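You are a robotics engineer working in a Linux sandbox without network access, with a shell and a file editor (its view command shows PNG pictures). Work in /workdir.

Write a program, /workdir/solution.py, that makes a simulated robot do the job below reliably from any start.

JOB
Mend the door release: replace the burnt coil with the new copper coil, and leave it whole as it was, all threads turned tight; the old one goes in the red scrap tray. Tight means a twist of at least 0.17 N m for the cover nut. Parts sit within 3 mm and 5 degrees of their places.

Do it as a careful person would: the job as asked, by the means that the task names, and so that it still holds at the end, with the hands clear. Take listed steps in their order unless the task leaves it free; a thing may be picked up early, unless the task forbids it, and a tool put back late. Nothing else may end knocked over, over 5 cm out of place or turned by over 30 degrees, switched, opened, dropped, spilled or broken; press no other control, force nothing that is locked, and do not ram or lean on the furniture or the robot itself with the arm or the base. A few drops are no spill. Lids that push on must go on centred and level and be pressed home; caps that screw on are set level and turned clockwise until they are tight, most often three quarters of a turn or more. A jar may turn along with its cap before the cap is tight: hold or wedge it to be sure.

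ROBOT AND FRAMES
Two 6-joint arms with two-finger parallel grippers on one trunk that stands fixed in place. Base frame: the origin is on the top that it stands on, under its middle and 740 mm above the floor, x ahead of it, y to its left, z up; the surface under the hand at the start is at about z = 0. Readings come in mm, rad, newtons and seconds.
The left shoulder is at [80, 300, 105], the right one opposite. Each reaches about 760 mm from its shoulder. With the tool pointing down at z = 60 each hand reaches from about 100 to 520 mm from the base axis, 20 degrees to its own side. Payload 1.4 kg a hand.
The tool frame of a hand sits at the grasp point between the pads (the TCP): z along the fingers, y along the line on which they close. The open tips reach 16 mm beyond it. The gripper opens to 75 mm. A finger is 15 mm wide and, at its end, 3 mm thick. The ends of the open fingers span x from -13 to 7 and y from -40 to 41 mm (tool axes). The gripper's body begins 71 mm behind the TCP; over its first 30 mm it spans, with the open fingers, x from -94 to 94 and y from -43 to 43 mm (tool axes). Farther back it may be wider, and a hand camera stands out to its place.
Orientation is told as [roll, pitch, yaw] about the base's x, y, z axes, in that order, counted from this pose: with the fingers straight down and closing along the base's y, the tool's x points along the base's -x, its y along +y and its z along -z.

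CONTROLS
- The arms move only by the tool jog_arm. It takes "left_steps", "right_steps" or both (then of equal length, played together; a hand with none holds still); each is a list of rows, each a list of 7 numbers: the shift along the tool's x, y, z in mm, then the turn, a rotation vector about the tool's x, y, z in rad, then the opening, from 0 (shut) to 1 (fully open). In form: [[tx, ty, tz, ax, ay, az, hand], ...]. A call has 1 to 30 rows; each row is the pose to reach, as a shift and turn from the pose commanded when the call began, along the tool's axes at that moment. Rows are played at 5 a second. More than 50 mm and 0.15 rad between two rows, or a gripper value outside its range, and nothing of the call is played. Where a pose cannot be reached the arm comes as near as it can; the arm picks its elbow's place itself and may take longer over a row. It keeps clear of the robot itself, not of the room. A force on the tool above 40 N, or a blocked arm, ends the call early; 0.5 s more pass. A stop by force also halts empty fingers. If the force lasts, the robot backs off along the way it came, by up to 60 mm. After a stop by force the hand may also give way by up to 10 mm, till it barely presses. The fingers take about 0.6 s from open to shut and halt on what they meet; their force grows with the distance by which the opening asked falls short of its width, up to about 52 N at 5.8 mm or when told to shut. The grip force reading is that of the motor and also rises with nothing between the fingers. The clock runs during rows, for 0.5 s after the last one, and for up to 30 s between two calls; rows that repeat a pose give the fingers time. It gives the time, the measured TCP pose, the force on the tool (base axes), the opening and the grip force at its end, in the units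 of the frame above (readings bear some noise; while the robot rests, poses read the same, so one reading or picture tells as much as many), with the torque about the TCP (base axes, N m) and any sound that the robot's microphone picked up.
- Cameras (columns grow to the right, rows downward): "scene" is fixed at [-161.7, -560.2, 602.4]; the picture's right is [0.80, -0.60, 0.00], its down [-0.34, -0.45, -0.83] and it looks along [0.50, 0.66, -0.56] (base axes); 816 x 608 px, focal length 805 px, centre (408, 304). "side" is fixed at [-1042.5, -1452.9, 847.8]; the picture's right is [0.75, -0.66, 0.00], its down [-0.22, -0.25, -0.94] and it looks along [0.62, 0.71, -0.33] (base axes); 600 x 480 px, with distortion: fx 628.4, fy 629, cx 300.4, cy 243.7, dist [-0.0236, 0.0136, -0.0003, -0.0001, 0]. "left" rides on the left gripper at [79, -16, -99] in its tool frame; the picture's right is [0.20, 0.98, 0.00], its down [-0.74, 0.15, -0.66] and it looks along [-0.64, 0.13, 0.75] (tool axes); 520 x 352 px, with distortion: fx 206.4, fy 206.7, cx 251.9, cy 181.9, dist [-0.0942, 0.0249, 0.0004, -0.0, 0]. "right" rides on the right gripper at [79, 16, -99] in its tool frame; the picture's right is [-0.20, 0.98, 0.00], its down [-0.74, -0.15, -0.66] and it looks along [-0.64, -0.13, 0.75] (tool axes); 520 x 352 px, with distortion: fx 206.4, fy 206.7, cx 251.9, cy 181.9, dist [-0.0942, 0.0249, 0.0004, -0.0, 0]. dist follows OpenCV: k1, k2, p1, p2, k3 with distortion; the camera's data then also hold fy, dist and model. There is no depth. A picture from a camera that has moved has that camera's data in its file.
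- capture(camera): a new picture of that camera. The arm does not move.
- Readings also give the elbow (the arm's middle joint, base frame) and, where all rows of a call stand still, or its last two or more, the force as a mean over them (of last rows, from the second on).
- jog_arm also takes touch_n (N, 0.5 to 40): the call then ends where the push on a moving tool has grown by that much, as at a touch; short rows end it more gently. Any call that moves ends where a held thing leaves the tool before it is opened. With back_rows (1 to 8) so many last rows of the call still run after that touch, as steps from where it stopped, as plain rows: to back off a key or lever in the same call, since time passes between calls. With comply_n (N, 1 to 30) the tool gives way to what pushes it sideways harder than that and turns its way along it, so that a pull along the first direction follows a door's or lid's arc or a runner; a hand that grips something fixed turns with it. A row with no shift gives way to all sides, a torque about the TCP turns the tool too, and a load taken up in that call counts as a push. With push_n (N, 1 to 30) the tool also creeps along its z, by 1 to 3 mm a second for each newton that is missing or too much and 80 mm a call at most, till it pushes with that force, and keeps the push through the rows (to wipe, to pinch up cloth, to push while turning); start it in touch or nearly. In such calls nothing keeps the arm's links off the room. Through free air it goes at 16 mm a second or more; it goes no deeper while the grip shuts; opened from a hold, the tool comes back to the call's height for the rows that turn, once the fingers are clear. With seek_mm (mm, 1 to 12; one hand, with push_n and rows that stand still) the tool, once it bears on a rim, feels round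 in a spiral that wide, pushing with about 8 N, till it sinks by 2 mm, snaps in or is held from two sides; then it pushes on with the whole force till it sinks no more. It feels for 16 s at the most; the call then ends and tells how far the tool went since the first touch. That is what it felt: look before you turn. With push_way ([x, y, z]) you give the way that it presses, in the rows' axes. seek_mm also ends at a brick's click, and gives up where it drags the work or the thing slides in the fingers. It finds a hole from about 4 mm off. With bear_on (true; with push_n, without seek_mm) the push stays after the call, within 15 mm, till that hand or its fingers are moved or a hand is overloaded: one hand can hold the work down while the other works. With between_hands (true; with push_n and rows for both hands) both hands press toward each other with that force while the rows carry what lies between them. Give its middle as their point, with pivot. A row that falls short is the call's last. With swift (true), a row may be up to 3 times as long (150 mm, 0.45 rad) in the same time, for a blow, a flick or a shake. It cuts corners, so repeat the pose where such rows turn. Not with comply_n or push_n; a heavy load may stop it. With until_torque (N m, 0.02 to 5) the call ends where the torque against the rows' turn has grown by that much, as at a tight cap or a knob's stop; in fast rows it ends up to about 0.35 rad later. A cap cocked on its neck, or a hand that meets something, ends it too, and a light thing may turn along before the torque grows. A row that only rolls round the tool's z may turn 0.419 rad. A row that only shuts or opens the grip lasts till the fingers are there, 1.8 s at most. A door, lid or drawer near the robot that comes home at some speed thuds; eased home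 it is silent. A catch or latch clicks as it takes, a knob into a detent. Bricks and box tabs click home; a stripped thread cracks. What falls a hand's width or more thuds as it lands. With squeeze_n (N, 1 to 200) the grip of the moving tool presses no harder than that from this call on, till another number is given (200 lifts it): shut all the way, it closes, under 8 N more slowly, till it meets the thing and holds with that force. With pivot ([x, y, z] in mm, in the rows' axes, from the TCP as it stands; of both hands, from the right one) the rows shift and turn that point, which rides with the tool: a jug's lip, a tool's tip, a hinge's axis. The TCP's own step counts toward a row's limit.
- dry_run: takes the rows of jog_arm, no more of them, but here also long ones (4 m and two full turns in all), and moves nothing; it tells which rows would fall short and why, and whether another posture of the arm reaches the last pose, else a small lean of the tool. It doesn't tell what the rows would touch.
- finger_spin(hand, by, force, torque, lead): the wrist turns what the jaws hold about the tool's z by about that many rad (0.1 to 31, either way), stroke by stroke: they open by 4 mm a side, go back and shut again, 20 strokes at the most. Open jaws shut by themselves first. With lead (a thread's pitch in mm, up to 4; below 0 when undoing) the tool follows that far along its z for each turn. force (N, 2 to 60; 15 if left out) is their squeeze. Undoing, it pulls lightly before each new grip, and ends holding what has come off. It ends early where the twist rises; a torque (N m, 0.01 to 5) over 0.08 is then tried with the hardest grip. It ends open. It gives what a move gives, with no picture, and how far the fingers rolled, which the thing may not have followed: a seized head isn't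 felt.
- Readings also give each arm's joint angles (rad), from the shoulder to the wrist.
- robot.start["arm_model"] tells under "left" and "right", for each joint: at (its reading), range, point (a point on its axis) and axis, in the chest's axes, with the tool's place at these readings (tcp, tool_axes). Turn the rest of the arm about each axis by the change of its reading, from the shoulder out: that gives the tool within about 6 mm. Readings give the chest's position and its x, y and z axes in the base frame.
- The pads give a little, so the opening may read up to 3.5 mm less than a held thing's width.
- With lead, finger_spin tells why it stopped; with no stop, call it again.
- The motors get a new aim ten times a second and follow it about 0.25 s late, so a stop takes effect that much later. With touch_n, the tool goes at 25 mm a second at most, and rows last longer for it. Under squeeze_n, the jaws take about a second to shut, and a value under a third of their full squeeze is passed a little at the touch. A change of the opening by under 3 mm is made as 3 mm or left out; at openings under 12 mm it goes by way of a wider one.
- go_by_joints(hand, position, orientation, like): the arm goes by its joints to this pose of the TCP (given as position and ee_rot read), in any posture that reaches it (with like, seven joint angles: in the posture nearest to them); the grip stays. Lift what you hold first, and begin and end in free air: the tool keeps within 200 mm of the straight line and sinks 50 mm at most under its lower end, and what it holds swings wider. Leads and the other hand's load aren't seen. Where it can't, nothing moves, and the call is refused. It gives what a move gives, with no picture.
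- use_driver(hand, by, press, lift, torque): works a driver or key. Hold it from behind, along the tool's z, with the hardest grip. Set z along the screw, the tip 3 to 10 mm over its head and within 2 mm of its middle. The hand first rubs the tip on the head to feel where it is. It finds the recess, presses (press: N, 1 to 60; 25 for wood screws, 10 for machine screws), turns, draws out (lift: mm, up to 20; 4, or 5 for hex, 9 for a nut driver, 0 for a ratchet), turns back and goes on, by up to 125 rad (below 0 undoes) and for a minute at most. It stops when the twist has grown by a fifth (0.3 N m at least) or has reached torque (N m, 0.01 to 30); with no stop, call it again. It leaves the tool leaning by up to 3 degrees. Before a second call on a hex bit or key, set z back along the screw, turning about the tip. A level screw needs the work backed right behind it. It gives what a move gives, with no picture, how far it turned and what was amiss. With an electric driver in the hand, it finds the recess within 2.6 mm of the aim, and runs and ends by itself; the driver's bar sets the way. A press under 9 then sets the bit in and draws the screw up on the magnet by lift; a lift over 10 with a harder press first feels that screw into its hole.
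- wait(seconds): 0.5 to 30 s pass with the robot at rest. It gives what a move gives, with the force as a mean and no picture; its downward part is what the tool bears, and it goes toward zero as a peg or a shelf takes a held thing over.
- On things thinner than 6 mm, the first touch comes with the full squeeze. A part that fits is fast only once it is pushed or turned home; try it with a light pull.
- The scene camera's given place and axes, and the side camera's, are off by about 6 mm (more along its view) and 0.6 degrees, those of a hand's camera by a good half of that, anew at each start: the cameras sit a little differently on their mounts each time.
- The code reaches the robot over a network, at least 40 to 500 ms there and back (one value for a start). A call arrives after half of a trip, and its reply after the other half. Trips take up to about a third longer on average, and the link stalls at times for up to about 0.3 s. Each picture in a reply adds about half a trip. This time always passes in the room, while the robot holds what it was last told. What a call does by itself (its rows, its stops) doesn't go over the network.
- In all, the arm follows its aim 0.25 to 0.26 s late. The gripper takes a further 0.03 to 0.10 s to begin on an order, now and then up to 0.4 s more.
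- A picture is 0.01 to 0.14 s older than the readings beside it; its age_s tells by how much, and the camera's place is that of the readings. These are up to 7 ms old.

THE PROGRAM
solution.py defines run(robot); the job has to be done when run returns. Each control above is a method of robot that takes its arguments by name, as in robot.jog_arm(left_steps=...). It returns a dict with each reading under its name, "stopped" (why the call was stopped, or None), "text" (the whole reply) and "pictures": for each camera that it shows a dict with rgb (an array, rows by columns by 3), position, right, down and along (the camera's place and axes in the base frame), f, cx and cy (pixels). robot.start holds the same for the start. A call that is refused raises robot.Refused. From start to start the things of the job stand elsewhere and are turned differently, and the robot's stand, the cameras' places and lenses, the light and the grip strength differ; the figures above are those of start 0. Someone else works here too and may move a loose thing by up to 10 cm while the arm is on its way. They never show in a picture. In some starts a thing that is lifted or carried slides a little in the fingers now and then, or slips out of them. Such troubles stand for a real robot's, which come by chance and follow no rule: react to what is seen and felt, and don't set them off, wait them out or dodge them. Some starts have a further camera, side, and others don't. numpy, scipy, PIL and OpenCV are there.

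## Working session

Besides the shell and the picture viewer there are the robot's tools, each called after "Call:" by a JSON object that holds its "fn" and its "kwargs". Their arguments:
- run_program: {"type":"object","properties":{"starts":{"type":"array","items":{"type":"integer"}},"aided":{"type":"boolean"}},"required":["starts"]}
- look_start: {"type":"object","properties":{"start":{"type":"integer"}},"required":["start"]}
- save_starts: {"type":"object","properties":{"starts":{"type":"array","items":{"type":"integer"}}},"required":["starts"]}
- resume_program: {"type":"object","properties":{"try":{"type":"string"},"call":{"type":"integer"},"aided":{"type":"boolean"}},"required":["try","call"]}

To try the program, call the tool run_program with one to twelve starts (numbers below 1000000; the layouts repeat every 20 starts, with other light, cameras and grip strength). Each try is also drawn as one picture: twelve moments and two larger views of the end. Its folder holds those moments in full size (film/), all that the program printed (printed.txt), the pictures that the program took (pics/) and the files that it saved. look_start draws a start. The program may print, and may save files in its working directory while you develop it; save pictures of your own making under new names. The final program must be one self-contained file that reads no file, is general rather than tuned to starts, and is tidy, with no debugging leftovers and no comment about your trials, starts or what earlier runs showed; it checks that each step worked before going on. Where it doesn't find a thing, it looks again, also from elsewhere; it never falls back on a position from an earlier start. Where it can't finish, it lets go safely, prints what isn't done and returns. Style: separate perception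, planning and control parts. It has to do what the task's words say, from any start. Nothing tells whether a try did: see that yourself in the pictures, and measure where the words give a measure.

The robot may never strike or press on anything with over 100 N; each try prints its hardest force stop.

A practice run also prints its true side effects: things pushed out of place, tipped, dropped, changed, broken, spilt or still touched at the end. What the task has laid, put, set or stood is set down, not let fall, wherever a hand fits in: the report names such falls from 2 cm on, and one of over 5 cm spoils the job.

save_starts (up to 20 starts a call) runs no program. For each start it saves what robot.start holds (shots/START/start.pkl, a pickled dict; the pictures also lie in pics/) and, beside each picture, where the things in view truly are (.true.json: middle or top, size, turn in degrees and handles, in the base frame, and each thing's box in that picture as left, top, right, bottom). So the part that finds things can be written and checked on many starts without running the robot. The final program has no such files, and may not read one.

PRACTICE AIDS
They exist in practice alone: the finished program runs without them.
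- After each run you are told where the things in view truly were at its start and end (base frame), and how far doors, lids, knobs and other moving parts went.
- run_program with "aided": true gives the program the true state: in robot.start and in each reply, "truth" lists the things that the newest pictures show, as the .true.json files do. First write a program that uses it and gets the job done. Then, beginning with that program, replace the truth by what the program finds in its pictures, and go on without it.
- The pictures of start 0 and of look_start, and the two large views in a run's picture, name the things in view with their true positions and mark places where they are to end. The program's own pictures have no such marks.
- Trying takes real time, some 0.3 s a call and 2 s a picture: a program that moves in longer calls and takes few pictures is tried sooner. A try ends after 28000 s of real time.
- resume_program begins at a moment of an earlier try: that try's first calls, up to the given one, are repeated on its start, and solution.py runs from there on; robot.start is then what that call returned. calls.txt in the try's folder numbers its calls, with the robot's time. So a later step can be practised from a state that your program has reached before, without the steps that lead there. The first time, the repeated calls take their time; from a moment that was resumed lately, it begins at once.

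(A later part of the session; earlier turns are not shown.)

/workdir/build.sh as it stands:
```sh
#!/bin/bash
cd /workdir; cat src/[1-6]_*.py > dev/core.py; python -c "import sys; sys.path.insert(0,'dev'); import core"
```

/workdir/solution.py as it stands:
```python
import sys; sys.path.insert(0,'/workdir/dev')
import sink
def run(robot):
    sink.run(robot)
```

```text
POSE 70 [85, 23, 16] -81.0
POSE 71 [0, 101, 16] -73.0
POSE 72 [1, 100, 16] -65.0
POSE 73 [-2, 100, 16] -57.0
POSE 74 [0, 100, 16] -50.0
POSE 75 [1, 100, 16] -43.0
POSE 76 [0, 102, 16] -35.0
POSE 77 [2, 101, 16] -26.0
POSE 78 [-3, 101, 16] -18.0
POSE 79 [1, 101, 16] -11.0
POSE 80 [-1, 98, 16] -4.0
POSE 81 [1, 97, 16] 2.0
POSE 82 [-2, 96, 16] 10.0
POSE 83 [1, 95, 16] 15.0
POSE 84 [1, 94, 16] 22.0
POSE 85 [3, 96, 16] 29.0
Traceback (most recent call last):
  File "/workdir/dev/wrap.py", line 180, in run
    if after: after(job,robot)
              ~~~~~^^^^^^^^^^^
  File "/workdir/dev/sink.py", line 17, in cycles
    job.travel(arm,level(*here,27.5,yaw-0.07),40); job.look(arm); c,y=truth(); print('POSE',k,c,y,flush=True)
                                                   ~~~~~~~~^^^^^
  File "/workdir/dev/core.py", line 1747, in look
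    raise Setback(f'the {part.name} is not where it was')
core.Setback: the cover nut is not where it was
FAILED calls 706 looks 108 t 1607.0 real 2217

start 400: the program ran to its end; ended at 1283 s after 498 calls; force stops 0; side effects: release thumb0 is still touched; picture: runs/038_start400/film.png
truly, at the start (base frame, mm): copper coil middle [308.0, 304.0, 22.0], turned 171.0 degrees; release cover middle [335.0, 10.0, 41.0], turned -90.0 degrees; cover nut middle [335.0, 42.0, 70.0], turned -90.0 degrees; cover nut middle [335.0, -22.0, 70.0], turned -90.0 degrees; red scrap tray top [355.0, -265.0, 12.0], turned -90.0 degrees; red scrap tray middle [355.0, -265.0, 22.0], turned -90.0 degrees; orange t-shirt middle [617.0, 433.0, 44.0], its own corners (two of the hem, then the upper outer ends) [[523.0, 425.0, 4.0], [627.0, 452.0, 2.0], [536.0, 304.0, 12.0], [548.0, 492.0, 1.0]], the middle of its top edge [727.0, 401.0, 4.0], 12% lying open; yellow duster middle [617.0, -422.0, 21.0], its own corners [[702.0, -378.0, 1.0], [663.0, -466.0, 1.0], [667.0, -451.0, 3.0], [561.0, -332.0, 1.0]], 22% lying open; release body middle [335.0, -20.0, 40.0], turned -90.0 degrees; repair board middle [355.0, 0.0, 8.0], turned -90.0 degrees; release leaflet middle [635.0, 37.0, 133.0], turned -90.0 degrees
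truly, at the end (base frame, mm): copper coil middle [308.0, 304.0, 22.0], turned 171.0 degrees; release cover middle [336.0, 10.0, 41.0], turned -90.0 degrees; cover nut middle [336.0, 97.0, 16.0], turned 163.0 degrees; cover nut middle [335.0, -22.0, 70.0], turned -90.0 degrees; red scrap tray top [355.0, -265.0, 12.0], turned -90.0 degrees; repair board middle [355.0, 0.0, 8.0], turned -90.0 degrees; release body middle [335.0, -20.0, 40.0], turned -90.0 degrees; red scrap tray middle [355.0, -265.0, 22.0], turned -90.0 degrees; release leaflet middle [635.0, 37.0, 133.0], turned -90.0 degrees; yellow duster middle [617.0, -422.0, 21.0], its own corners [[702.0, -378.0, 1.0], [663.0, -466.0, 1.0], [667.0, -451.0, 3.0], [561.0, -332.0, 1.0]], 22% lying open; orange t-shirt middle [617.0, 433.0, 44.0], its own corners (two of the hem, then the upper outer ends) [[523.0, 425.0, 4.0], [627.0, 452.0, 2.0], [536.0, 304.0, 12.0], [548.0, 492.0, 1.0]], the middle of its top edge [727.0, 401.0, 4.0], 12% lying open
spots [(2, 103), (0, 114), (-80, 30), (84, 30)] yaw -1.5707963267948966 left
POSE 0 [1, 113, 16] 61.0
POSE 1 [-2, 111, 16] 69.0
POSE 2 [0, 113, 16] 78.0
POSE 3 [-2, 114, 16] 87.0
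POSE 4 [2, 111, 16] 96.0
POSE 5 [1, 111, 16] 105.0
POSE 6 [0, 113, 16] 113.0
POSE 7 [-1, 111, 16] 122.0
POSE 8 [-1, 110, 16] 132.0
POSE 9 [1, 114, 16] 141.0
POSE 10 [-1, 113, 16] 149.0
POSE 11 [-1, 114, 16] 157.0
POSE 12 [1, 112, 16] 166.0
POSE 13 [1, 112, 16] 176.0
POSE 14 [0, 112, 16] -176.0
POSE 15 [-81, 34, 16] -166.0
POSE 16 [-81, 27, 16] -157.0
POSE 17 [-80, 27, 16] -149.0
POSE 18 [-80, 26, 16] -140.0
POSE 19 [-80, 27, 16] -132.0
POSE 20 [-82, 27, 16] -123.0
POSE 21 [-79, 29, 16] -114.0
POSE 22 [-81, 28, 16] -106.0
POSE 23 [-79, 26, 16] -97.0
POSE 24 [-78, 26, 16] -90.0
POSE 25 [-80, 30, 16] -81.0
POSE 26 [-81, 27, 16] -73.0
POSE 27 [-82, 28, 16] -64.0
POSE 28 [-82, 26, 16] -56.0
POSE 29 [82, 31, 16] -48.0
POSE 30 [86, 26, 16] -39.0
POSE 31 [86, 26, 16] -30.0
POSE 32 [83, 25, 16] -21.0
POSE 33 [83, 25, 16] -13.0
POSE 34 [86, 27, 16] -4.0
POSE 35 [84, 28, 16] 5.0
POSE 36 [84, 26, 16] 14.0
POSE 37 [85, 24, 16] 23.0
POSE 38 [84, 26, 16] 30.0
POSE 39 [82, 26, 16] 39.0
POSE 40 [84, 22, 16] 47.0
POSE 41 [84, 23, 16] 58.0
POSE 42 [86, 22, 16] 66.0
POSE 43 [-1, 100, 16] 73.0
POSE 44 [-1, 99, 16] 81.0
POSE 45 [-3, 98, 16] 88.0
POSE 46 [4, 98, 16] 95.0
POSE 47 [3, 98, 16] 102.0
POSE 48 [3, 98, 16] 110.0
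POSE 49 [3, 99, 16] 118.0
POSE 50 [1, 97, 16] 125.0
POSE 51 [-1, 96, 16] 132.0
POSE 52 [2, 95, 16] 138.0
POSE 53 [3, 94, 16] 145.0
POSE 54 [2, 93, 16] 151.0
POSE 55 [2, 92, 16] 158.0
POSE 56 [2, 90, 16] 165.0
bad grip 0.0
OK calls 498 looks 78 t 1282.7 real 1751

start 404: the program ran to its end; ended at 1198 s after 510 calls; force stops 0; side effects: none; picture: runs/038_start404/film.png
truly, at the start (base frame, mm): copper coil middle [402.0, 213.0, 22.0], turned 16.0 degrees; release cover middle [285.0, 60.0, 41.0], turned -90.0 degrees; cover nut middle [285.0, 92.0, 70.0], turned -90.0 degrees; cover nut middle [285.0, 28.0, 70.0], turned -90.0 degrees; red scrap tray top [305.0, -215.0, 12.0], turned -90.0 degrees; red scrap tray middle [305.0, -215.0, 22.0], turned -90.0 degrees; yellow duster middle [567.0, -372.0, 21.0], its own corners [[652.0, -328.0, 1.0], [613.0, -416.0, 1.0], [617.0, -401.0, 3.0], [511.0, -282.0, 1.0]], 22% lying open; release leaflet middle [560.0, 101.0, 133.0], turned -89.0 degrees; orange t-shirt middle [567.0, 483.0, 44.0], its own corners (two of the hem, then the upper outer ends) [[473.0, 475.0, 4.0], [577.0, 502.0, 2.0], [486.0, 354.0, 12.0], [498.0, 542.0, 1.0]], the middle of its top edge [677.0, 451.0, 4.0], 12% lying open; repair board middle [305.0, 50.0, 8.0], turned -90.0 degrees; release body middle [285.0, 30.0, 40.0], turned -90.0 degrees
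truly, at the end (base frame, mm): copper coil middle [402.0, 213.0, 22.0], turned 16.0 degrees; release cover middle [286.0, 60.0, 41.0], turned -90.0 degrees; cover nut middle [285.0, 151.0, 16.0], turned -146.0 degrees; cover nut middle [286.0, 28.0, 70.0], turned -90.0 degrees; red scrap tray top [305.0, -215.0, 12.0], turned -90.0 degrees; repair board middle [305.0, 50.0, 8.0], turned -90.0 degrees; release body middle [286.0, 30.0, 40.0], turned -90.0 degrees; red scrap tray middle [305.0, -215.0, 22.0], turned -90.0 degrees; release leaflet middle [560.0, 101.0, 133.0], turned -89.0 degrees; yellow duster middle [567.0, -372.0, 21.0], its own corners [[652.0, -328.0, 1.0], [613.0, -416.0, 1.0], [617.0, -401.0, 3.0], [511.0, -282.0, 1.0]], 22% lying open; orange t-shirt middle [567.0, 483.0, 44.0], its own corners (two of the hem, then the upper outer ends) [[473.0, 475.0, 4.0], [577.0, 502.0, 2.0], [486.0, 354.0, 12.0], [498.0, 542.0, 1.0]], the middle of its top edge [677.0, 451.0, 4.0], 12% lying open
spots [(2, 103), (0, 114), (-80, 30), (84, 30)] yaw -1.5707963267948966 left
POSE 0 [0, 116, 16] 94.0
POSE 1 [0, 111, 16] 103.0
POSE 2 [3, 114, 16] 113.0
POSE 3 [-2, 114, 16] 122.0
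POSE 4 [-1, 115, 16] 131.0
POSE 5 [-1, 114, 16] 140.0
POSE 6 [2, 113, 16] 148.0
POSE 7 [0, 117, 16] 158.0
POSE 8 [1, 112, 16] 167.0
POSE 9 [-1, 114, 16] 176.0
POSE 10 [-1, 111, 16] -175.0
POSE 11 [4, 111, 16] -168.0
POSE 12 [2, 113, 16] -159.0
POSE 13 [1, 113, 16] -150.0
POSE 14 [0, 114, 16] -140.0
POSE 15 [-83, 30, 16] -131.0
POSE 16 [-80, 28, 16] -122.0
POSE 17 [-80, 28, 16] -113.0
POSE 18 [-78, 30, 16] -104.0
POSE 19 [-79, 30, 16] -96.0
POSE 20 [-80, 31, 16] -87.0
POSE 21 [-81, 29, 16] -78.0
POSE 22 [-82, 29, 16] -69.0
POSE 23 [-82, 30, 16] -62.0
POSE 24 [-80, 34, 16] -53.0
POSE 25 [-80, 30, 16] -45.0
POSE 26 [-78, 31, 16] -36.0
POSE 27 [-82, 30, 16] -27.0
POSE 28 [-83, 28, 16] -19.0
POSE 29 [85, 26, 16] -10.0
POSE 30 [84, 27, 16] -2.0
POSE 31 [84, 26, 16] 6.0
POSE 32 [82, 25, 16] 14.0
POSE 33 [84, 24, 16] 22.0
POSE 34 [85, 27, 16] 30.0
POSE 35 [84, 28, 16] 39.0
POSE 36 [83, 29, 16] 47.0
POSE 37 [82, 31, 16] 56.0
POSE 38 [84, 31, 16] 65.0
POSE 39 [85, 31, 16] 74.0
POSE 40 [81, 33, 16] 83.0
POSE 41 [85, 30, 16] 92.0
POSE 42 [84, 32, 16] 101.0
POSE 43 [-1, 108, 16] 110.0
POSE 44 [1, 105, 16] 118.0
POSE 45 [1, 104, 16] 127.0
POSE 46 [0, 104, 16] 134.0
POSE 47 [2, 104, 16] 142.0
POSE 48 [2, 101, 16] 149.0
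POSE 49 [3, 101, 16] 157.0
POSE 50 [-2, 102, 16] 163.0
POSE 51 [-3, 102, 16] 171.0
POSE 52 [-2, 102, 16] 177.0
POSE 53 [-1, 100, 16] -176.0
POSE 54 [-2, 96, 16] -170.0
POSE 55 [-5, 94, 16] -165.0
POSE 56 [-6, 94, 16] -159.0
POSE 57 [-2, 93, 16] -155.0
Traceback (most recent call last):
  File "/workdir/dev/wrap.py", line 180, in run
    if after: after(job,robot)
              ~~~~~^^^^^^^^^^^
  File "/workdir/dev/sink.py", line 17, in cycles
    job.travel(arm,level(*here,27.5,yaw-0.07),40); job.look(arm); c,y=truth(); print('POSE',k,c,y,flush=True)
                                                   ~~~~~~~~^^^^^
  File "/workdir/dev/core.py", line 1747, in look
    raise Setback(f'the {part.name} is not where it was')
core.Setback: the cover nut is not where it was
FAILED calls 510 looks 80 t 1197.4 real 1698

start 410: the program ran to its end; ended at 1717 s after 708 calls; force stops 0; side effects: none; picture: runs/038_start410/film.png
truly, at the start (base frame, mm): copper coil middle [447.0, 262.0, 22.0], turned -38.0 degrees; release cover middle [335.0, 110.0, 41.0], turned -90.0 degrees; cover nut middle [335.0, 142.0, 70.0], turned -90.0 degrees; cover nut middle [335.0, 78.0, 70.0], turned -90.0 degrees; red scrap tray top [355.0, -165.0, 12.0], turned -90.0 degrees; red scrap tray middle [355.0, -165.0, 22.0], turned -90.0 degrees; repair board middle [355.0, 100.0, 8.0], turned -90.0 degrees; yellow duster middle [617.0, -322.0, 21.0], its own corners [[702.0, -278.0, 1.0], [663.0, -366.0, 1.0], [667.0, -351.0, 3.0], [561.0, -232.0, 1.0]], 22% lying open; release body middle [335.0, 80.0, 40.0], turned -90.0 degrees; release leaflet middle [619.0, 60.0, 133.0], turned -91.0 degrees; brown postal box middle [348.0, -315.0, -193.0], turned -90.0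 degrees; brown postal box back wall middle [454.0, -315.0, -193.0], turned to -0.0 degrees (shut 90.0, open 0.0); orange t-shirt middle [617.0, 533.0, 44.0], its own corners (two of the hem, then the upper outer ends) [[523.0, 525.0, 4.0], [627.0, 552.0, 2.0], [536.0, 404.0, 12.0], [548.0, 592.0, 1.0]], the middle of its top edge [727.0, 501.0, 4.0], 12% lying open; brown postal box lid middle [555.0, -315.0, -193.0], turned to 0.0 degrees (shut 90.0, open 0.0); brown postal box lid flap middle [651.0, -315.0, -193.0], turned to 0.0 degrees (shut 90.0, open 0.0)
truly, at the end (base frame, mm): copper coil middle [447.0, 262.0, 22.0], turned -38.0 degrees; release cover middle [336.0, 109.0, 41.0], turned -90.0 degrees; cover nut middle [335.0, 201.0, 16.0], turned 59.0 degrees; cover nut middle [336.0, 77.0, 70.0], turned -90.0 degrees; red scrap tray top [355.0, -165.0, 12.0], turned -90.0 degrees; repair board middle [355.0, 100.0, 8.0], turned -90.0 degrees; release body middle [336.0, 79.0, 40.0], turned -90.0 degrees; red scrap tray middle [355.0, -165.0, 22.0], turned -90.0 degrees; release leaflet middle [619.0, 60.0, 133.0], turned -91.0 degrees; brown postal box middle [348.0, -315.0, -193.0], turned -90.0 degrees; yellow duster middle [617.0, -322.0, 21.0], its own corners [[702.0, -278.0, 1.0], [663.0, -366.0, 1.0], [667.0, -351.0, 3.0], [561.0, -232.0, 1.0]], 22% lying open; brown postal box back wall middle [454.0, -315.0, -193.0], turned to -0.0 degrees (shut 90.0, open 0.0); orange t-shirt middle [617.0, 533.0, 44.0], its own corners (two of the hem, then the upper outer ends) [[523.0, 525.0, 4.0], [627.0, 552.0, 2.0], [536.0, 404.0, 12.0], [548.0, 592.0, 1.0]], the middle of its top edge [727.0, 501.0, 4.0], 12% lying open
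truly, parts that move: brown postal box back wall turns from 90 (shut) to 0 (open) degrees: -0 at the start, -0 to -0 on the way, -0 at the end; brown postal box lid turns from 90 (shut) to 0 (open) degrees: 0 at the start, 0 to 0 on the way, 0 at the end; brown postal box lid flap turns from 90 (shut) to 0 (open) degrees: 0 at the start, 0 to 0 on the way, 0 at the end
16] -146.0
POSE 15 [-1, 101, 16] -138.0
POSE 16 [0, 100, 16] -131.0
POSE 17 [0, 99, 16] -122.0
POSE 18 [4, 98, 16] -117.0
POSE 19 [4, 98, 16] -110.0
POSE 20 [4, 98, 16] -104.0
POSE 21 [4, 97, 16] -96.0
POSE 22 [4, 98, 16] -90.0
POSE 23 [3, 97, 16] -82.0
POSE 24 [2, 97, 16] -76.0
POSE 25 [-1, 95, 16] -70.0
POSE 26 [1, 94, 16] -65.0
POSE 27 [1, 93, 16] -58.0
POSE 28 [-3, 92, 16] -49.0
POSE 29 [-4, 102, 16] -42.0
POSE 30 [-1, 105, 16] -32.0
POSE 31 [-2, 105, 16] -25.0
POSE 32 [0, 105, 16] -17.0
POSE 33 [1, 106, 16] -10.0
POSE 34 [3, 109, 16] -4.0
POSE 35 [1, 107, 16] 4.0
POSE 36 [2, 109, 16] 12.0
POSE 37 [1, 109, 16] 20.0
POSE 38 [1, 110, 16] 27.0
POSE 39 [-2, 110, 16] 36.0
POSE 40 [3, 110, 16] 44.0
POSE 41 [1, 109, 16] 53.0
POSE 42 [0, 109, 16] 61.0
POSE 43 [-83, 30, 16] 70.0
POSE 44 [-79, 26, 16] 79.0
POSE 45 [-81, 30, 16] 88.0
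POSE 46 [-81, 26, 16] 97.0
POSE 47 [-79, 28, 16] 105.0
POSE 48 [-81, 31, 16] 115.0
POSE 49 [-80, 30, 16] 123.0
POSE 50 [-79, 28, 16] 132.0
POSE 51 [-82, 31, 16] 141.0
POSE 52 [-78, 27, 16] 150.0
POSE 53 [-78, 29, 16] 159.0
POSE 54 [-82, 29, 16] 166.0
POSE 55 [-78, 28, 16] 175.0
POSE 56 [-80, 28, 16] -176.0
POSE 57 [84, 31, 16] -167.0
POSE 58 [85, 33, 16] -159.0
POSE 59 [86, 31, 16] -150.0
POSE 60 [86, 29, 16] -141.0
POSE 61 [84, 30, 16] -133.0
POSE 62 [83, 27, 16] -124.0
POSE 63 [85, 26, 16] -115.0
POSE 64 [85, 25, 16] -108.0
POSE 65 [84, 23, 16] -99.0
POSE 66 [83, 24, 16] -92.0
POSE 67 [83, 29, 16] -83.0
POSE 68 [84, 29, 16] -75.0
POSE 69 [86, 30, 16] -66.0
POSE 70 [82, 30, 16] -57.0
POSE 71 [-1, 104, 16] -48.0
POSE 72 [3, 103, 16] -40.0
POSE 73 [1, 103, 16] -32.0
POSE 74 [0, 103, 16] -24.0
POSE 75 [1, 103, 16] -16.0
POSE 76 [0, 103, 16] -9.0
POSE 77 [0, 102, 16] -3.0
POSE 78 [-1, 101, 16] 5.0
POSE 79 [-3, 100, 16] 13.0
POSE 80 [-1, 99, 16] 19.0
POSE 81 [-3, 99, 16] 26.0
POSE 82 [-1, 97, 16] 31.0
POSE 83 [1, 96, 16] 38.0
POSE 84 [-1, 94, 16] 44.0
POSE 85 [1, 93, 16] 51.0
Traceback (most recent call last):
  File "/workdir/dev/wrap.py", line 180, in run
    if after: after(job,robot)
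              ~~~~~^^^^^^^^^^^
  File "/workdir/dev/sink.py", line 17, in cycles
    job.travel(arm,level(*here,27.5,yaw-0.07),40); job.look(arm); c,y=truth(); print('POSE',k,c,y,flush=True)
                                                   ~~~~~~~~^^^^^
  File "/workdir/dev/core.py", line 1747, in look
    raise Setback(f'the {part.name} is not where it was')
core.Setback: the cover nut is not where it was
FAILED calls 708 looks 109 t 1716.8 real 2360

start 411: the program ran to its end; ended at 471 s after 176 calls; force stops 0; side effects: none; picture: runs/038_start411/film.png
truly, at the start (base frame, mm): copper coil middle [329.0, 367.0, 22.0], turned 131.0 degrees; release cover middle [285.0, 60.0, 41.0], turned -90.0 degrees; cover nut middle [285.0, 92.0, 70.0], turned -90.0 degrees; cover nut middle [285.0, 28.0, 70.0], turned -90.0 degrees; red scrap tray top [305.0, -215.0, 12.0], turned -90.0 degrees; red scrap tray middle [305.0, -215.0, 22.0], turned -90.0 degrees; yellow duster middle [567.0, -372.0, 21.0], its own corners [[652.0, -328.0, 1.0], [613.0, -416.0, 1.0], [617.0, -401.0, 3.0], [511.0, -282.0, 1.0]], 22% lying open; orange t-shirt middle [567.0, 483.0, 44.0], its own corners (two of the hem, then the upper outer ends) [[473.0, 475.0, 4.0], [577.0, 502.0, 2.0], [486.0, 354.0, 12.0], [498.0, 542.0, 1.0]], the middle of its top edge [677.0, 451.0, 4.0], 12% lying open; repair board middle [305.0, 50.0, 8.0], turned -90.0 degrees; release leaflet middle [565.0, 34.0, 133.0], turned -90.0 degrees; release body middle [285.0, 30.0, 40.0], turned -90.0 degrees; controller kit board middle [520.0, 205.0, -186.0], turned -90.0 degrees
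truly, at the end (base frame, mm): copper coil middle [329.0, 367.0, 22.0], turned 131.0 degrees; release cover middle [286.0, 60.0, 41.0], turned -90.0 degrees; cover nut middle [280.0, 145.0, 16.0], turned 176.0 degrees; cover nut middle [286.0, 28.0, 70.0], turned -90.0 degrees; red scrap tray top [305.0, -215.0, 12.0], turned -90.0 degrees; repair board middle [305.0, 50.0, 8.0], turned -90.0 degrees; release body middle [286.0, 30.0, 40.0], turned -90.0 degrees; red scrap tray middle [305.0, -215.0, 22.0], turned -90.0 degrees; release leaflet middle [565.0, 34.0, 133.0], turned -90.0 degrees; controller kit board middle [520.0, 205.0, -186.0], turned -90.0 degrees; yellow duster middle [567.0, -372.0, 21.0], its own corners [[652.0, -328.0, 1.0], [613.0, -416.0, 1.0], [617.0, -401.0, 3.0], [511.0, -282.0, 1.0]], 22% lying open; orange t-shirt middle [567.0, 483.0, 44.0], its own corners (two of the hem, then the upper outer ends) [[473.0, 475.0, 4.0], [577.0, 502.0, 2.0], [486.0, 354.0, 12.0], [498.0, 542.0, 1.0]], the middle of its top edge [677.0, 451.0, 4.0], 12% lying open
spots [(2, 103), (0, 114), (-80, 30), (84, 30)] yaw -1.5707963267948966 left
POSE 0 [1, 114, 16] 95.0
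POSE 1 [3, 103, 16] 103.0
POSE 2 [0, 103, 16] 112.0
POSE 3 [-2, 101, 16] 119.0
POSE 4 [-1, 100, 16] 126.0
POSE 5 [-2, 99, 16] 133.0
POSE 6 [-2, 98, 16] 139.0
POSE 7 [0, 97, 16] 146.0
POSE 8 [-2, 95, 16] 151.0
POSE 9 [-4, 95, 16] 159.0
POSE 10 [0, 91, 16] 164.0
bad grip 0.0
OK calls 176 looks 32 t 471.4 real 783

start 414: the program ran to its end; ended at 1027 s after 385 calls; force stops 0; side effects: none; picture: runs/038_start414/film.png
truly, at the start (base frame, mm): copper coil middle [382.0, 268.0, 22.0], turned 47.0 degrees; release cover middle [335.0, 10.0, 41.0], turned -90.0 degrees; cover nut middle [335.0, 42.0, 70.0], turned -90.0 degrees; cover nut middle [335.0, -22.0, 70.0], turned -90.0 degrees; red scrap tray top [355.0, -265.0, 12.0], turned -90.0 degrees; red scrap tray middle [355.0, -265.0, 22.0], turned -90.0 degrees; yellow duster middle [617.0, -422.0, 21.0], its own corners [[702.0, -378.0, 1.0], [663.0, -466.0, 1.0], [667.0, -451.0, 3.0], [561.0, -332.0, 1.0]], 22% lying open; orange t-shirt middle [617.0, 433.0, 44.0], its own corners (two of the hem, then the upper outer ends) [[523.0, 425.0, 4.0], [627.0, 452.0, 2.0], [536.0, 304.0, 12.0], [548.0, 492.0, 1.0]], the middle of its top edge [727.0, 401.0, 4.0], 12% lying open; release body middle [335.0, -20.0, 40.0], turned -90.0 degrees; repair board middle [355.0, 0.0, 8.0], turned -90.0 degrees; release leaflet middle [633.0, 21.0, 133.0], turned -90.0 degrees
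truly, at the end (base frame, mm): copper coil middle [382.0, 268.0, 22.0], turned 47.0 degrees; release cover middle [335.0, 10.0, 41.0], turned -90.0 degrees; cover nut middle [335.0, 94.0, 16.0], turned 43.0 degrees; cover nut middle [335.0, -22.0, 70.0], turned -90.0 degrees; red scrap tray top [355.0, -265.0, 12.0], turned -90.0 degrees; repair board middle [355.0, 0.0, 8.0], turned -90.0 degrees; release body middle [335.0, -20.0, 40.0], turned -90.0 degrees; red scrap tray middle [355.0, -265.0, 22.0], turned -90.0 degrees; release leaflet middle [633.0, 21.0, 133.0], turned -90.0 degrees; yellow duster middle [617.0, -422.0, 21.0], its own corners [[702.0, -378.0, 1.0], [663.0, -466.0, 1.0], [667.0, -451.0, 3.0], [561.0, -332.0, 1.0]], 22% lying open; orange t-shirt middle [617.0, 433.0, 44.0], its own corners (two of the hem, then the upper outer ends) [[523.0, 425.0, 4.0], [627.0, 452.0, 2.0], [536.0, 304.0, 12.0], [548.0, 492.0, 1.0]], the middle of its top edge [727.0, 401.0, 4.0], 12% lying open
spots [(2, 103), (0, 114), (-80, 30), (84, 30)] yaw -1.5707963267948966 left
POSE 0 [2, 115, 16] 93.0
POSE 1 [-83, 29, 16] 103.0
POSE 2 [-81, 26, 16] 111.0
POSE 3 [-80, 28, 16] 119.0
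POSE 4 [-81, 29, 16] 129.0
POSE 5 [-81, 28, 16] 136.0
POSE 6 [-79, 26, 16] 145.0
POSE 7 [-82, 29, 16] 153.0
POSE 8 [-81, 26, 16] 162.0
POSE 9 [-78, 26, 16] 170.0
POSE 10 [-83, 28, 16] 179.0
POSE 11 [-82, 29, 16] -172.0
POSE 12 [-81, 27, 16] -165.0
POSE 13 [-80, 29, 16] -156.0
POSE 14 [-80, 30, 16] -148.0
POSE 15 [82, 29, 16] -139.0
POSE 16 [83, 25, 16] -126.0
POSE 17 [86, 25, 16] -119.0
POSE 18 [86, 27, 16] -110.0
POSE 19 [83, 27, 16] -102.0
POSE 20 [82, 24, 16] -92.0
POSE 21 [84, 24, 16] -84.0
POSE 22 [83, 25, 16] -75.0
POSE 23 [85, 25, 16] -66.0
POSE 24 [86, 28, 16] -59.0
POSE 25 [83, 28, 16] -50.0
POSE 26 [85, 24, 16] -40.0
POSE 27 [87, 20, 16] -32.0
POSE 28 [85, 22, 16] -24.0
POSE 29 [-4, 100, 16] -17.0
POSE 30 [0, 99, 16] -8.0
POSE 31 [-1, 98, 16] -3.0
POSE 32 [1, 97, 16] 5.0
POSE 33 [3, 96, 16] 12.0
POSE 34 [3, 96, 16] 19.0
POSE 35 [4, 97, 16] 27.0
POSE 36 [2, 95, 16] 35.0
POSE 37 [-2, 93, 16] 43.0
POSE 38 [0, 92, 16] 48.0
POSE 39 [0, 90, 16] 54.0
bad grip 0.0
OK calls 385 looks 63 t 1026.8 real 1437

start 417: the program ran to its end; ended at 1232 s after 478 calls; force stops 0; side effects: none; picture: runs/038_start417/film.png
truly, at the start (base frame, mm): copper coil middle [377.0, 386.0, 22.0], turned 54.0 degrees; release cover middle [335.0, 60.0, 41.0], turned -90.0 degrees; cover nut middle [335.0, 92.0, 70.0], turned -90.0 degrees; cover nut middle [335.0, 28.0, 70.0], turned -90.0 degrees; red scrap tray top [355.0, -215.0, 12.0], turned -90.0 degrees; red scrap tray middle [355.0, -215.0, 22.0], turned -90.0 degrees; yellow duster middle [617.0, -372.0, 21.0], its own corners [[702.0, -328.0, 1.0], [663.0, -416.0, 1.0], [667.0, -401.0, 3.0], [561.0, -282.0, 1.0]], 22% lying open; repair board middle [355.0, 50.0, 8.0], turned -90.0 degrees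; orange t-shirt middle [617.0, 483.0, 44.0], its own corners (two of the hem, then the upper outer ends) [[523.0, 475.0, 4.0], [627.0, 502.0, 2.0], [536.0, 354.0, 12.0], [548.0, 542.0, 1.0]], the middle of its top edge [727.0, 451.0, 4.0], 12% lying open; release leaflet middle [625.0, 82.0, 133.0], turned -92.0 degrees; release body middle [335.0, 30.0, 40.0], turned -90.0 degrees
truly, at the end (base frame, mm): copper coil middle [377.0, 386.0, 22.0], turned 54.0 degrees; release cover middle [336.0, 60.0, 41.0], turned -90.0 degrees; cover nut middle [330.0, 145.0, 16.0], turned -174.0 degrees; cover nut middle [336.0, 28.0, 70.0], turned -90.0 degrees; red scrap tray top [355.0, -215.0, 12.0], turned -90.0 degrees; repair board middle [355.0, 50.0, 8.0], turned -90.0 degrees; release body middle [336.0, 30.0, 40.0], turned -90.0 degrees; red scrap tray middle [355.0, -215.0, 22.0], turned -90.0 degrees; release leaflet middle [625.0, 82.0, 133.0], turned -92.0 degrees; yellow duster middle [617.0, -372.0, 21.0], its own corners [[702.0, -328.0, 1.0], [663.0, -416.0, 1.0], [667.0, -401.0, 3.0], [561.0, -282.0, 1.0]], 22% lying open; orange t-shirt middle [617.0, 483.0, 44.0], its own corners (two of the hem, then the upper outer ends) [[523.0, 475.0, 4.0], [627.0, 502.0, 2.0], [536.0, 354.0, 12.0], [548.0, 542.0, 1.0]], the middle of its top edge [727.0, 451.0, 4.0], 12% lying open
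spots [(2, 103), (0, 114), (-80, 30), (84, 30)] yaw -1.5707963267948966 left
POSE 0 [2, 114, 16] 92.0
POSE 1 [-2, 113, 16] 102.0
POSE 2 [1, 111, 16] 111.0
POSE 3 [0, 112, 16] 119.0
POSE 4 [-1, 112, 16] 128.0
POSE 5 [0, 114, 16] 136.0
POSE 6 [-2, 113, 16] 145.0
POSE 7 [1, 116, 16] 155.0
POSE 8 [-3, 115, 16] 164.0
POSE 9 [-1, 110, 16] 173.0
POSE 10 [0, 111, 16] -178.0
POSE 11 [0, 111, 16] -169.0
POSE 12 [-1, 113, 16] -161.0
POSE 13 [0, 112, 16] -153.0
POSE 14 [-2, 112, 16] -145.0
POSE 15 [-81, 29, 16] -136.0
POSE 16 [-80, 28, 16] -127.0
POSE 17 [-80, 30, 16] -119.0
POSE 18 [-81, 28, 16] -110.0
POSE 19 [-80, 27, 16] -101.0
POSE 20 [-80, 30, 16] -93.0
POSE 21 [-79, 30, 16] -84.0
POSE 22 [-80, 31, 16] -75.0
POSE 23 [-82, 30, 16] -66.0
POSE 24 [-80, 27, 16] -57.0
POSE 25 [-80, 29, 16] -48.0
POSE 26 [-78, 31, 16] -39.0
POSE 27 [-80, 27, 16] -30.0
POSE 28 [-78, 29, 16] -22.0
POSE 29 [83, 31, 16] -14.0
POSE 30 [86, 28, 16] -6.0
POSE 31 [87, 27, 16] 2.0
POSE 32 [85, 27, 16] 11.0
POSE 33 [83, 27, 16] 20.0
POSE 34 [83, 28, 16] 28.0
POSE 35 [81, 27, 16] 37.0
POSE 36 [83, 27, 16] 43.0
POSE 37 [86, 28, 16] 52.0
POSE 38 [85, 31, 16] 60.0
POSE 39 [86, 27, 16] 69.0
POSE 40 [83, 30, 16] 78.0
POSE 41 [83, 28, 16] 87.0
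POSE 42 [82, 26, 16] 95.0
POSE 43 [-1, 106, 16] 104.0
POSE 44 [2, 102, 16] 113.0
POSE 45 [1, 101, 16] 121.0
POSE 46 [4, 100, 16] 128.0
POSE 47 [3, 101, 16] 135.0
POSE 48 [2, 100, 16] 145.0
POSE 49 [3, 100, 16] 152.0
POSE 50 [-3, 99, 16] 161.0
POSE 51 [-3, 96, 16] 168.0
POSE 52 [-4, 93, 16] 174.0
POSE 53 [-3, 92, 16] 180.0
Traceback (most recent call last):
  File "/workdir/dev/wrap.py", line 180, in run
    if after: after(job,robot)
              ~~~~~^^^^^^^^^^^
  File "/workdir/dev/sink.py", line 20, in cycles
    arm.line(level(*here,27,yaw-0.07)); arm.set_jaws(0,28)
                                        ~~~~~~~~~~~~^^^^^^
  File "/workdir/dev/core.py", line 1552, in set_jaws
    self._play([self.q] * 4, [self.jaws] + [opening] * 3, **options)
    ~~~~~~~~~~^^^^^^^^^^^^^^^^^^^^^^^^^^^^^^^^^^^^^^^^^^^^^^^^^^^^^^
  File "/workdir/dev/core.py", line 1598, in _play
    if self._interrupted(reply):
       ~~~~~~~~~~~~~~~~~^^^^^^^
  File "/workdir/dev/core.py", line 1620, in _interrupted
    raise Setback(stopped or f'the {self.side} arm fell short of a pose')
core.Setback: stopped in row 4 (left hand): the held thing left the tool; the commanded pose is now the measured one
FAILED calls 478 looks 75 t 1232.4 real 1730

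start 418: the program ran to its end; ended at 2248 s after 958 calls; force stops 0; side effects: none; picture: runs/038_start418/film.png
truly, at the start (base frame, mm): copper coil middle [253.0, 291.0, 22.0], turned -177.0 degrees; release cover middle [285.0, 60.0, 41.0], turned -90.0 degrees; cover nut middle [285.0, 92.0, 70.0], turned -90.0 degrees; cover nut middle [285.0, 28.0, 70.0], turned -90.0 degrees; red scrap tray middle [305.0, -215.0, 22.0], turned -90.0 degrees; yellow duster middle [567.0, -372.0, 21.0], its own corners [[652.0, -328.0, 1.0], [613.0, -416.0, 1.0], [617.0, -401.0, 3.0], [511.0, -282.0, 1.0]], 22% lying open; orange t-shirt middle [567.0, 483.0, 44.0], its own corners (two of the hem, then the upper outer ends) [[473.0, 475.0, 4.0], [577.0, 502.0, 2.0], [486.0, 354.0, 12.0], [498.0, 542.0, 1.0]], the middle of its top edge [677.0, 451.0, 4.0], 12% lying open; release leaflet middle [575.0, 73.0, 133.0], turned -92.0 degrees; repair board middle [305.0, 50.0, 8.0], turned -90.0 degrees; release body middle [285.0, 30.0, 40.0], turned -90.0 degrees
truly, at the end (base frame, mm): copper coil middle [253.0, 291.0, 22.0], turned -177.0 degrees; release cover middle [286.0, 59.0, 41.0], turned -90.0 degrees; cover nut middle [204.0, 88.0, 16.0], turned 13.0 degrees; cover nut middle [286.0, 27.0, 70.0], turned -90.0 degrees; red scrap tray top [305.0, -215.0, 12.0], turned -90.0 degrees; release body middle [286.0, 29.0, 40.0], turned -90.0 degrees; repair board middle [305.0, 50.0, 8.0], turned -90.0 degrees; red scrap tray middle [305.0, -215.0, 22.0], turned -90.0 degrees; release leaflet middle [575.0, 73.0, 133.0], turned -92.0 degrees; yellow duster middle [567.0, -372.0, 21.0], its own corners [[652.0, -328.0, 1.0], [613.0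, -416.0, 1.0], [617.0, -401.0, 3.0], [511.0, -282.0, 1.0]], 22% lying open
 13.0
POSE 33 [-1, 102, 16] 20.0
POSE 34 [-3, 102, 16] 26.0
POSE 35 [-1, 102, 16] 33.0
POSE 36 [-4, 101, 16] 41.0
POSE 37 [-4, 99, 16] 47.0
POSE 38 [-4, 99, 16] 53.0
POSE 39 [-3, 99, 16] 61.0
POSE 40 [-4, 98, 16] 69.0
POSE 41 [-6, 95, 16] 76.0
POSE 42 [-10, 95, 16] 84.0
POSE 43 [-6, 107, 16] 90.0
POSE 44 [1, 105, 16] 99.0
POSE 45 [1, 106, 16] 106.0
POSE 46 [0, 108, 16] 114.0
POSE 47 [0, 110, 16] 122.0
POSE 48 [0, 109, 16] 130.0
POSE 49 [1, 109, 16] 137.0
POSE 50 [0, 112, 16] 146.0
POSE 51 [-1, 110, 16] 154.0
POSE 52 [0, 111, 16] 163.0
POSE 53 [-1, 108, 16] 172.0
POSE 54 [3, 110, 16] 179.0
POSE 55 [1, 111, 16] -171.0
POSE 56 [0, 113, 16] -162.0
POSE 57 [-84, 32, 16] -153.0
POSE 58 [-81, 29, 16] -144.0
POSE 59 [-79, 31, 16] -136.0
POSE 60 [-82, 29, 16] -128.0
POSE 61 [-81, 29, 16] -119.0
POSE 62 [-81, 28, 16] -111.0
POSE 63 [-83, 28, 16] -102.0
POSE 64 [-81, 28, 16] -93.0
POSE 65 [-80, 28, 16] -85.0
POSE 66 [-83, 30, 16] -76.0
POSE 67 [-79, 30, 16] -67.0
POSE 68 [-81, 29, 16] -59.0
POSE 69 [-82, 31, 16] -50.0
POSE 70 [-82, 30, 16] -42.0
POSE 71 [84, 30, 16] -33.0
POSE 72 [83, 32, 16] -24.0
POSE 73 [85, 29, 16] -15.0
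POSE 74 [82, 30, 16] -6.0
POSE 75 [82, 28, 16] 1.0
POSE 76 [84, 28, 16] 10.0
POSE 77 [84, 30, 16] 19.0
POSE 78 [84, 27, 16] 28.0
POSE 79 [84, 27, 16] 36.0
POSE 80 [83, 26, 16] 43.0
POSE 81 [85, 26, 16] 52.0
POSE 82 [84, 25, 16] 59.0
POSE 83 [84, 27, 16] 67.0
POSE 84 [83, 26, 16] 75.0
POSE 85 [-2, 104, 16] 84.0
POSE 86 [0, 102, 16] 93.0
POSE 87 [2, 103, 16] 101.0
POSE 88 [1, 103, 16] 109.0
POSE 89 [-3, 103, 16] 118.0
POSE 90 [-4, 103, 16] 126.0
POSE 91 [-5, 102, 16] 132.0
POSE 92 [-6, 100, 16] 140.0
POSE 93 [-6, 100, 16] 148.0
POSE 94 [1, 99, 16] 154.0
POSE 95 [0, 99, 16] 160.0
POSE 96 [0, 98, 16] 166.0
POSE 97 [-3, 101, 16] 174.0
POSE 98 [-1, 101, 16] 180.0
POSE 99 [-1, 103, 16] -171.0
POSE 100 [4, 103, 16] -164.0
POSE 101 [6, 100, 16] -156.0
POSE 102 [7, 99, 16] -152.0
POSE 103 [6, 101, 16] -145.0
POSE 104 [7, 104, 16] -137.0
POSE 105 [10, 101, 16] -130.0
POSE 106 [5, 102, 16] -121.0
POSE 107 [7, 102, 16] -113.0
POSE 108 [6, 106, 16] -105.0
POSE 109 [6, 103, 16] -96.0
POSE 110 [7, 103, 16] -90.0
POSE 111 [8, 103, 16] -80.0
POSE 112 [6, 107, 16] -72.0
POSE 113 [-82, 28, 16] -63.0
POSE 114 [-80, 25, 16] -55.0
POSE 115 [-78, 27, 16] -46.0
POSE 116 [-80, 25, 16] -38.0
POSE 117 [-80, 24, 16] -30.0
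POSE 118 [-79, 27, 16] -21.0
POSE 119 [-80, 26, 16] -13.0
POSE 120 [-80, 28, 16] -4.0
POSE 121 [-82, 31, 16] 4.0
OK calls 958 looks 144 t 2248.4 real 3027
```

```bash
cd /workdir; ./build.sh; cp dev/core.py solution.py; wc -l solution.py; awk 'length>104' solution.py; cat runs/038*/printed.txt | grep -c POSE; cat runs/038*/printed.txt | grep -c SUNK; diff dev/core037.py dev/core.py | head -150
```

```text
2117 solution.py
629
0
10a11
> import contextlib
141a143
> LEANING = np.array([[0.45, 0, 0.893], [0, 0.45, 0.893]])
872c874,876
<     for rest, spots in itertools.product(part.rests, (places, terrain.perches(places))):
---
>     by_props = places[terrain.tops(places, part.extent.max() / 2).max(1) > BOARD_TOP]
>     for rest, spots in [*itertools.product(part.rests, (places, terrain.perches(places))),
>                         *itertools.product(LEANING, [by_props])]:
1344c1348
<                 or overlaps(points, WORK_ZONE[0], WORK_ZONE[1] + 22)
---
>                 or overlaps(points, WORK_ZONE[0], WORK_ZONE[1] + (22, 30))
1348a1353
>         cost += 6 * arm.balks(placing @ lying @ grip)
1403,1407c1408,1416
< def plan_view(arms, point, yaws=(0, -0.8, 0.8, -1.6, 1.6)):
<     """An arm and a hand pose at `point` from which its camera looks down on the bench below."""
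<     options = [(arm, level(*point, yaw)) for arm in arms for yaw in yaws]
<     return min(options, key=lambda option: strain(*option) + 3 * abs(heading(option[1]))
<                + 0.03 * np.linalg.norm(option[0].shoulder[:2] - point[:2]))
---
> def plan_view(arms, point, yaw=0.0):
>     """An arm and a hand pose at `point`, near this `yaw`, from which its camera looks down."""
>     options = [(arm, level(*point, yaw + 0.7 * turn)) for arm in arms for turn in range(-3, 4)]
> 
>     def cost(arm, frame):
>         return (strain(arm, frame) + 6 * arm.balks(frame) + 3 * abs(wrap(heading(frame) - yaw))
>                 + 0.03 * np.linalg.norm(arm.shoulder[:2] - point[:2]))
> 
>     return min(options, key=lambda option: cost(*option))
1428c1437
<     SLACK = 0.4
---
>     SLACK, MOST_LEAN = 0.4, 0.6
1442a1452
>         self.balked = []
1462a1473,1486
>     @contextlib.contextmanager
>     def trying(self, goal):
>         """Remembers a pose if what is done there goes wrong."""
>         try:
>             yield
>         except Setback:
>             self.balked.append(goal)
>             raise
> 
>     def balks(self, frame):
>         """How often things have gone wrong at about this pose."""
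>         return sum(np.linalg.norm(untwist(inverse(frame) @ other) / np.repeat([40, 0.5], 3)) < 1
>                    for other in self.balked)
> 
1537a1562,1563
>             if tilt(inverse(frame) @ self.eye.hand(path[-1])) > self.MOST_LEAN:
>                 raise Setback(f'the {self.side} arm does not reach that far')
1726c1752,1753
<         self.travel(arm, frame, 75)
---
>         with arm.trying(frame):
>             self.travel(arm, frame, 75)
1788c1815
<                 arm, closer = plan_view(self.arms, centre + 50 * UP, (yaw + side, yaw + 1.6 * side))
---
>                 arm, closer = plan_view(self.arms, centre + 50 * UP, yaw + side)
1884,1887c1911,1915
<         self.travel(arm, target @ inverse(part.pose))
<         self.look(arm)
<         arm.line(raised(target, HOVER) @ inverse(part.pose))
<         self.put_down(arm, part, target)
---
>         with arm.trying(target @ inverse(part.pose)):
>             self.travel(arm, target @ inverse(part.pose))
>             self.look(arm)
>             arm.line(raised(target, HOVER) @ inverse(part.pose))
>             self.put_down(arm, part, target)
```

```bash
cd /workdir; printf "import sys; sys.path.insert(0,'/workdir/dev')\nimport wrap\ndef run(robot):\n    wrap.run(robot,resume='037_start236',first=11,at=340,upto=12)\n" > solution.py; sed -n 338,342p runs/037_start236/calls.txt; ls runs/037_start236/ck_r* runs/037_start302/ck_r0751.pkl runs/037_start313/ck_r0415.pkl
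```

```text
338 824.0 s jog_arm
339 824.2 s capture
340 830.7 s jog_arm
341 832.4 s jog_arm
342 835.0 s jog_arm
runs/037_start236/ck_r0178.pkl
runs/037_start236/ck_r0340.pkl
runs/037_start236/ck_r0370.pkl
runs/037_start302/ck_r0751.pkl
runs/037_start313/ck_r0415.pkl
```

Call:
{"fn": "resume_program", "kwargs": {"try": "037_start236", "call": 340, "aided": true}}

```text
start 236: the program ran to its end; ended at 974 s after 49 calls; force stops 0; side effects: none; picture: runs/039_start236/film.png
truly, at the start (base frame, mm): copper coil middle [445.0, 121.0, 22.0], turned -168.0 degrees; release cover middle [335.0, 10.0, 41.0], turned -90.0 degrees; cover nut middle [335.0, 42.0, 70.0], turned -90.0 degrees; cover nut middle [335.0, -22.0, 70.0], turned -90.0 degrees; red scrap tray top [355.0, -265.0, 12.0], turned -90.0 degrees; red scrap tray middle [355.0, -265.0, 22.0], turned -90.0 degrees; yellow duster middle [617.0, -422.0, 21.0], its own corners [[702.0, -378.0, 1.0], [663.0, -466.0, 1.0], [667.0, -451.0, 3.0], [561.0, -332.0, 1.0]], 22% lying open; orange t-shirt middle [617.0, 433.0, 44.0], its own corners (two of the hem, then the upper outer ends) [[523.0, 425.0, 4.0], [627.0, 452.0, 2.0], [536.0, 304.0, 12.0], [548.0, 492.0, 1.0]], the middle of its top edge [727.0, 401.0, 4.0], 12% lying open; release body middle [335.0, -20.0, 40.0], turned -90.0 degrees; repair board middle [355.0, 0.0, 8.0], turned -90.0 degrees; release leaflet middle [618.0, -12.0, 133.0], turned -94.0 degrees; brown postal box lid middle [555.0, -415.0, -193.0], turned to 0.0 degrees (shut 90.0, open 0.0); brown postal box right lid wing middle [558.0, -520.0, -193.0], turned to 0.0 degrees (shut 90.0, open 0.0)
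truly, at the end (base frame, mm): copper coil middle [335.0, 10.0, 34.0], turned 89.0 degrees; release cover middle [336.0, 10.0, 41.0], turned -90.0 degrees; cover nut middle [335.0, 116.0, 16.0], turned 64.0 degrees; cover nut middle [256.0, 113.0, 16.0], turned 96.0 degrees; burnt coil middle [356.0, -265.0, 26.0], turned -180.0 degrees; red scrap tray top [355.0, -265.0, 12.0], turned -90.0 degrees; release body middle [335.0, -20.0, 40.0], turned -90.0 degrees; repair board middle [355.0, 0.0, 8.0], turned -90.0 degrees; red scrap tray middle [355.0, -265.0, 22.0], turned -90.0 degrees; release leaflet middle [618.0, -12.0, 133.0], turned -94.0 degrees; yellow duster middle [617.0, -422.0, 21.0], its own corners [[702.0, -378.0, 1.0], [663.0, -466.0, 1.0], [667.0, -451.0, 3.0], [561.0, -332.0, 1.0]], 22% lying open
truly, parts that move: brown postal box lid turns from 90 (shut) to 0 (open) degrees: 0 at the start, 0 to 0 on the way, 0 at the end; brown postal box right lid wing turns from 90 (shut) to 0 (open) degrees: 0 at the start, 0 to 0 on the way, 0 at the end
Trying again: resumed.
OK calls 389 looks 19 t 973.7 real 394
```

```bash
cd /workdir; printf "import sys; sys.path.insert(0,'/workdir/dev')\nimport wrap\ndef run(robot):\n    wrap.run(robot,resume='037_start313',first=11,at=415,upto=12)\n" > solution.py; sed -n 414,416p runs/037_start313/calls.txt; sed -n 749,754p runs/037_start302/calls.txt
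```

```text
414 1162.8 s jog_arm
415 1162.9 s capture
416 1165.0 s jog_arm
749 2585.8 s capture
750 2589.3 s jog_arm
751 2590.1 s go_by_joints
752 2591.9 s jog_arm
753 2593.6 s jog_arm
754 2594.4 s go_by_joints
```

Call:
{"fn": "resume_program", "kwargs": {"try": "037_start313", "call": 415, "aided": true}}

```text
start 313: the program ran to its end; ended at 1425 s after 78 calls; force stops 0; side effects: none; picture: runs/040_start313/film.png
truly, at the start (base frame, mm): copper coil middle [452.0, -12.0, 22.0], turned 99.0 degrees; release cover middle [335.0, -90.0, 41.0], turned -90.0 degrees; cover nut middle [335.0, -58.0, 70.0], turned -90.0 degrees; cover nut middle [335.0, -122.0, 70.0], turned -90.0 degrees; red scrap tray top [355.0, -365.0, 12.0], turned -90.0 degrees; red scrap tray middle [355.0, -365.0, 22.0], turned -90.0 degrees; release body middle [335.0, -120.0, 40.0], turned -90.0 degrees; repair board middle [355.0, -100.0, 8.0], turned -90.0 degrees; orange t-shirt middle [617.0, 333.0, 44.0], its own corners (two of the hem, then the upper outer ends) [[523.0, 325.0, 4.0], [627.0, 352.0, 2.0], [536.0, 204.0, 12.0], [548.0, 392.0, 1.0]], the middle of its top edge [727.0, 301.0, 4.0], 12% lying open; release leaflet middle [629.0, -100.0, 133.0], turned -90.0 degrees; yellow duster middle [617.0, -522.0, 21.0], its own corners [[702.0, -478.0, 1.0], [663.0, -566.0, 1.0], [667.0, -551.0, 3.0], [561.0, -432.0, 1.0]], 22% lying open
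truly, at the end (base frame, mm): copper coil middle [335.0, -90.0, 34.0], turned -90.0 degrees; release cover middle [335.0, -91.0, 41.0], turned -90.0 degrees; cover nut middle [301.0, 11.0, 16.0], turned 38.0 degrees; cover nut middle [462.0, -117.0, 16.0], turned 66.0 degrees; burnt coil middle [354.0, -367.0, 26.0], turned -180.0 degrees; red scrap tray top [355.0, -365.0, 12.0], turned -90.0 degrees; release body middle [334.0, -120.0, 40.0], turned -90.0 degrees; repair board middle [355.0, -100.0, 8.0], turned -90.0 degrees; release leaflet middle [629.0, -100.0, 133.0], turned -90.0 degrees; red scrap tray middle [355.0, -365.0, 22.0], turned -90.0 degrees; orange t-shirt middle [617.0, 333.0, 44.0], its own corners (two of the hem, then the upper outer ends) [[523.0, 325.0, 4.0], [627.0, 352.0, 2.0], [536.0, 204.0, 12.0], [548.0, 392.0, 1.0]], the middle of its top edge [727.0, 301.0, 4.0], 12% lying open
Trying again: resumed.
Trying again: the cover nut is not where it was.
OK calls 493 looks 30 t 1424.2 real 602
```

```bash
cd /workdir; printf "import sys; sys.path.insert(0,'/workdir/dev')\nimport wrap\ndef run(robot):\n    wrap.run(robot,resume='037_start302',first=12,at=751,upto=13)\n" > solution.py
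```

```text
(no output)
```

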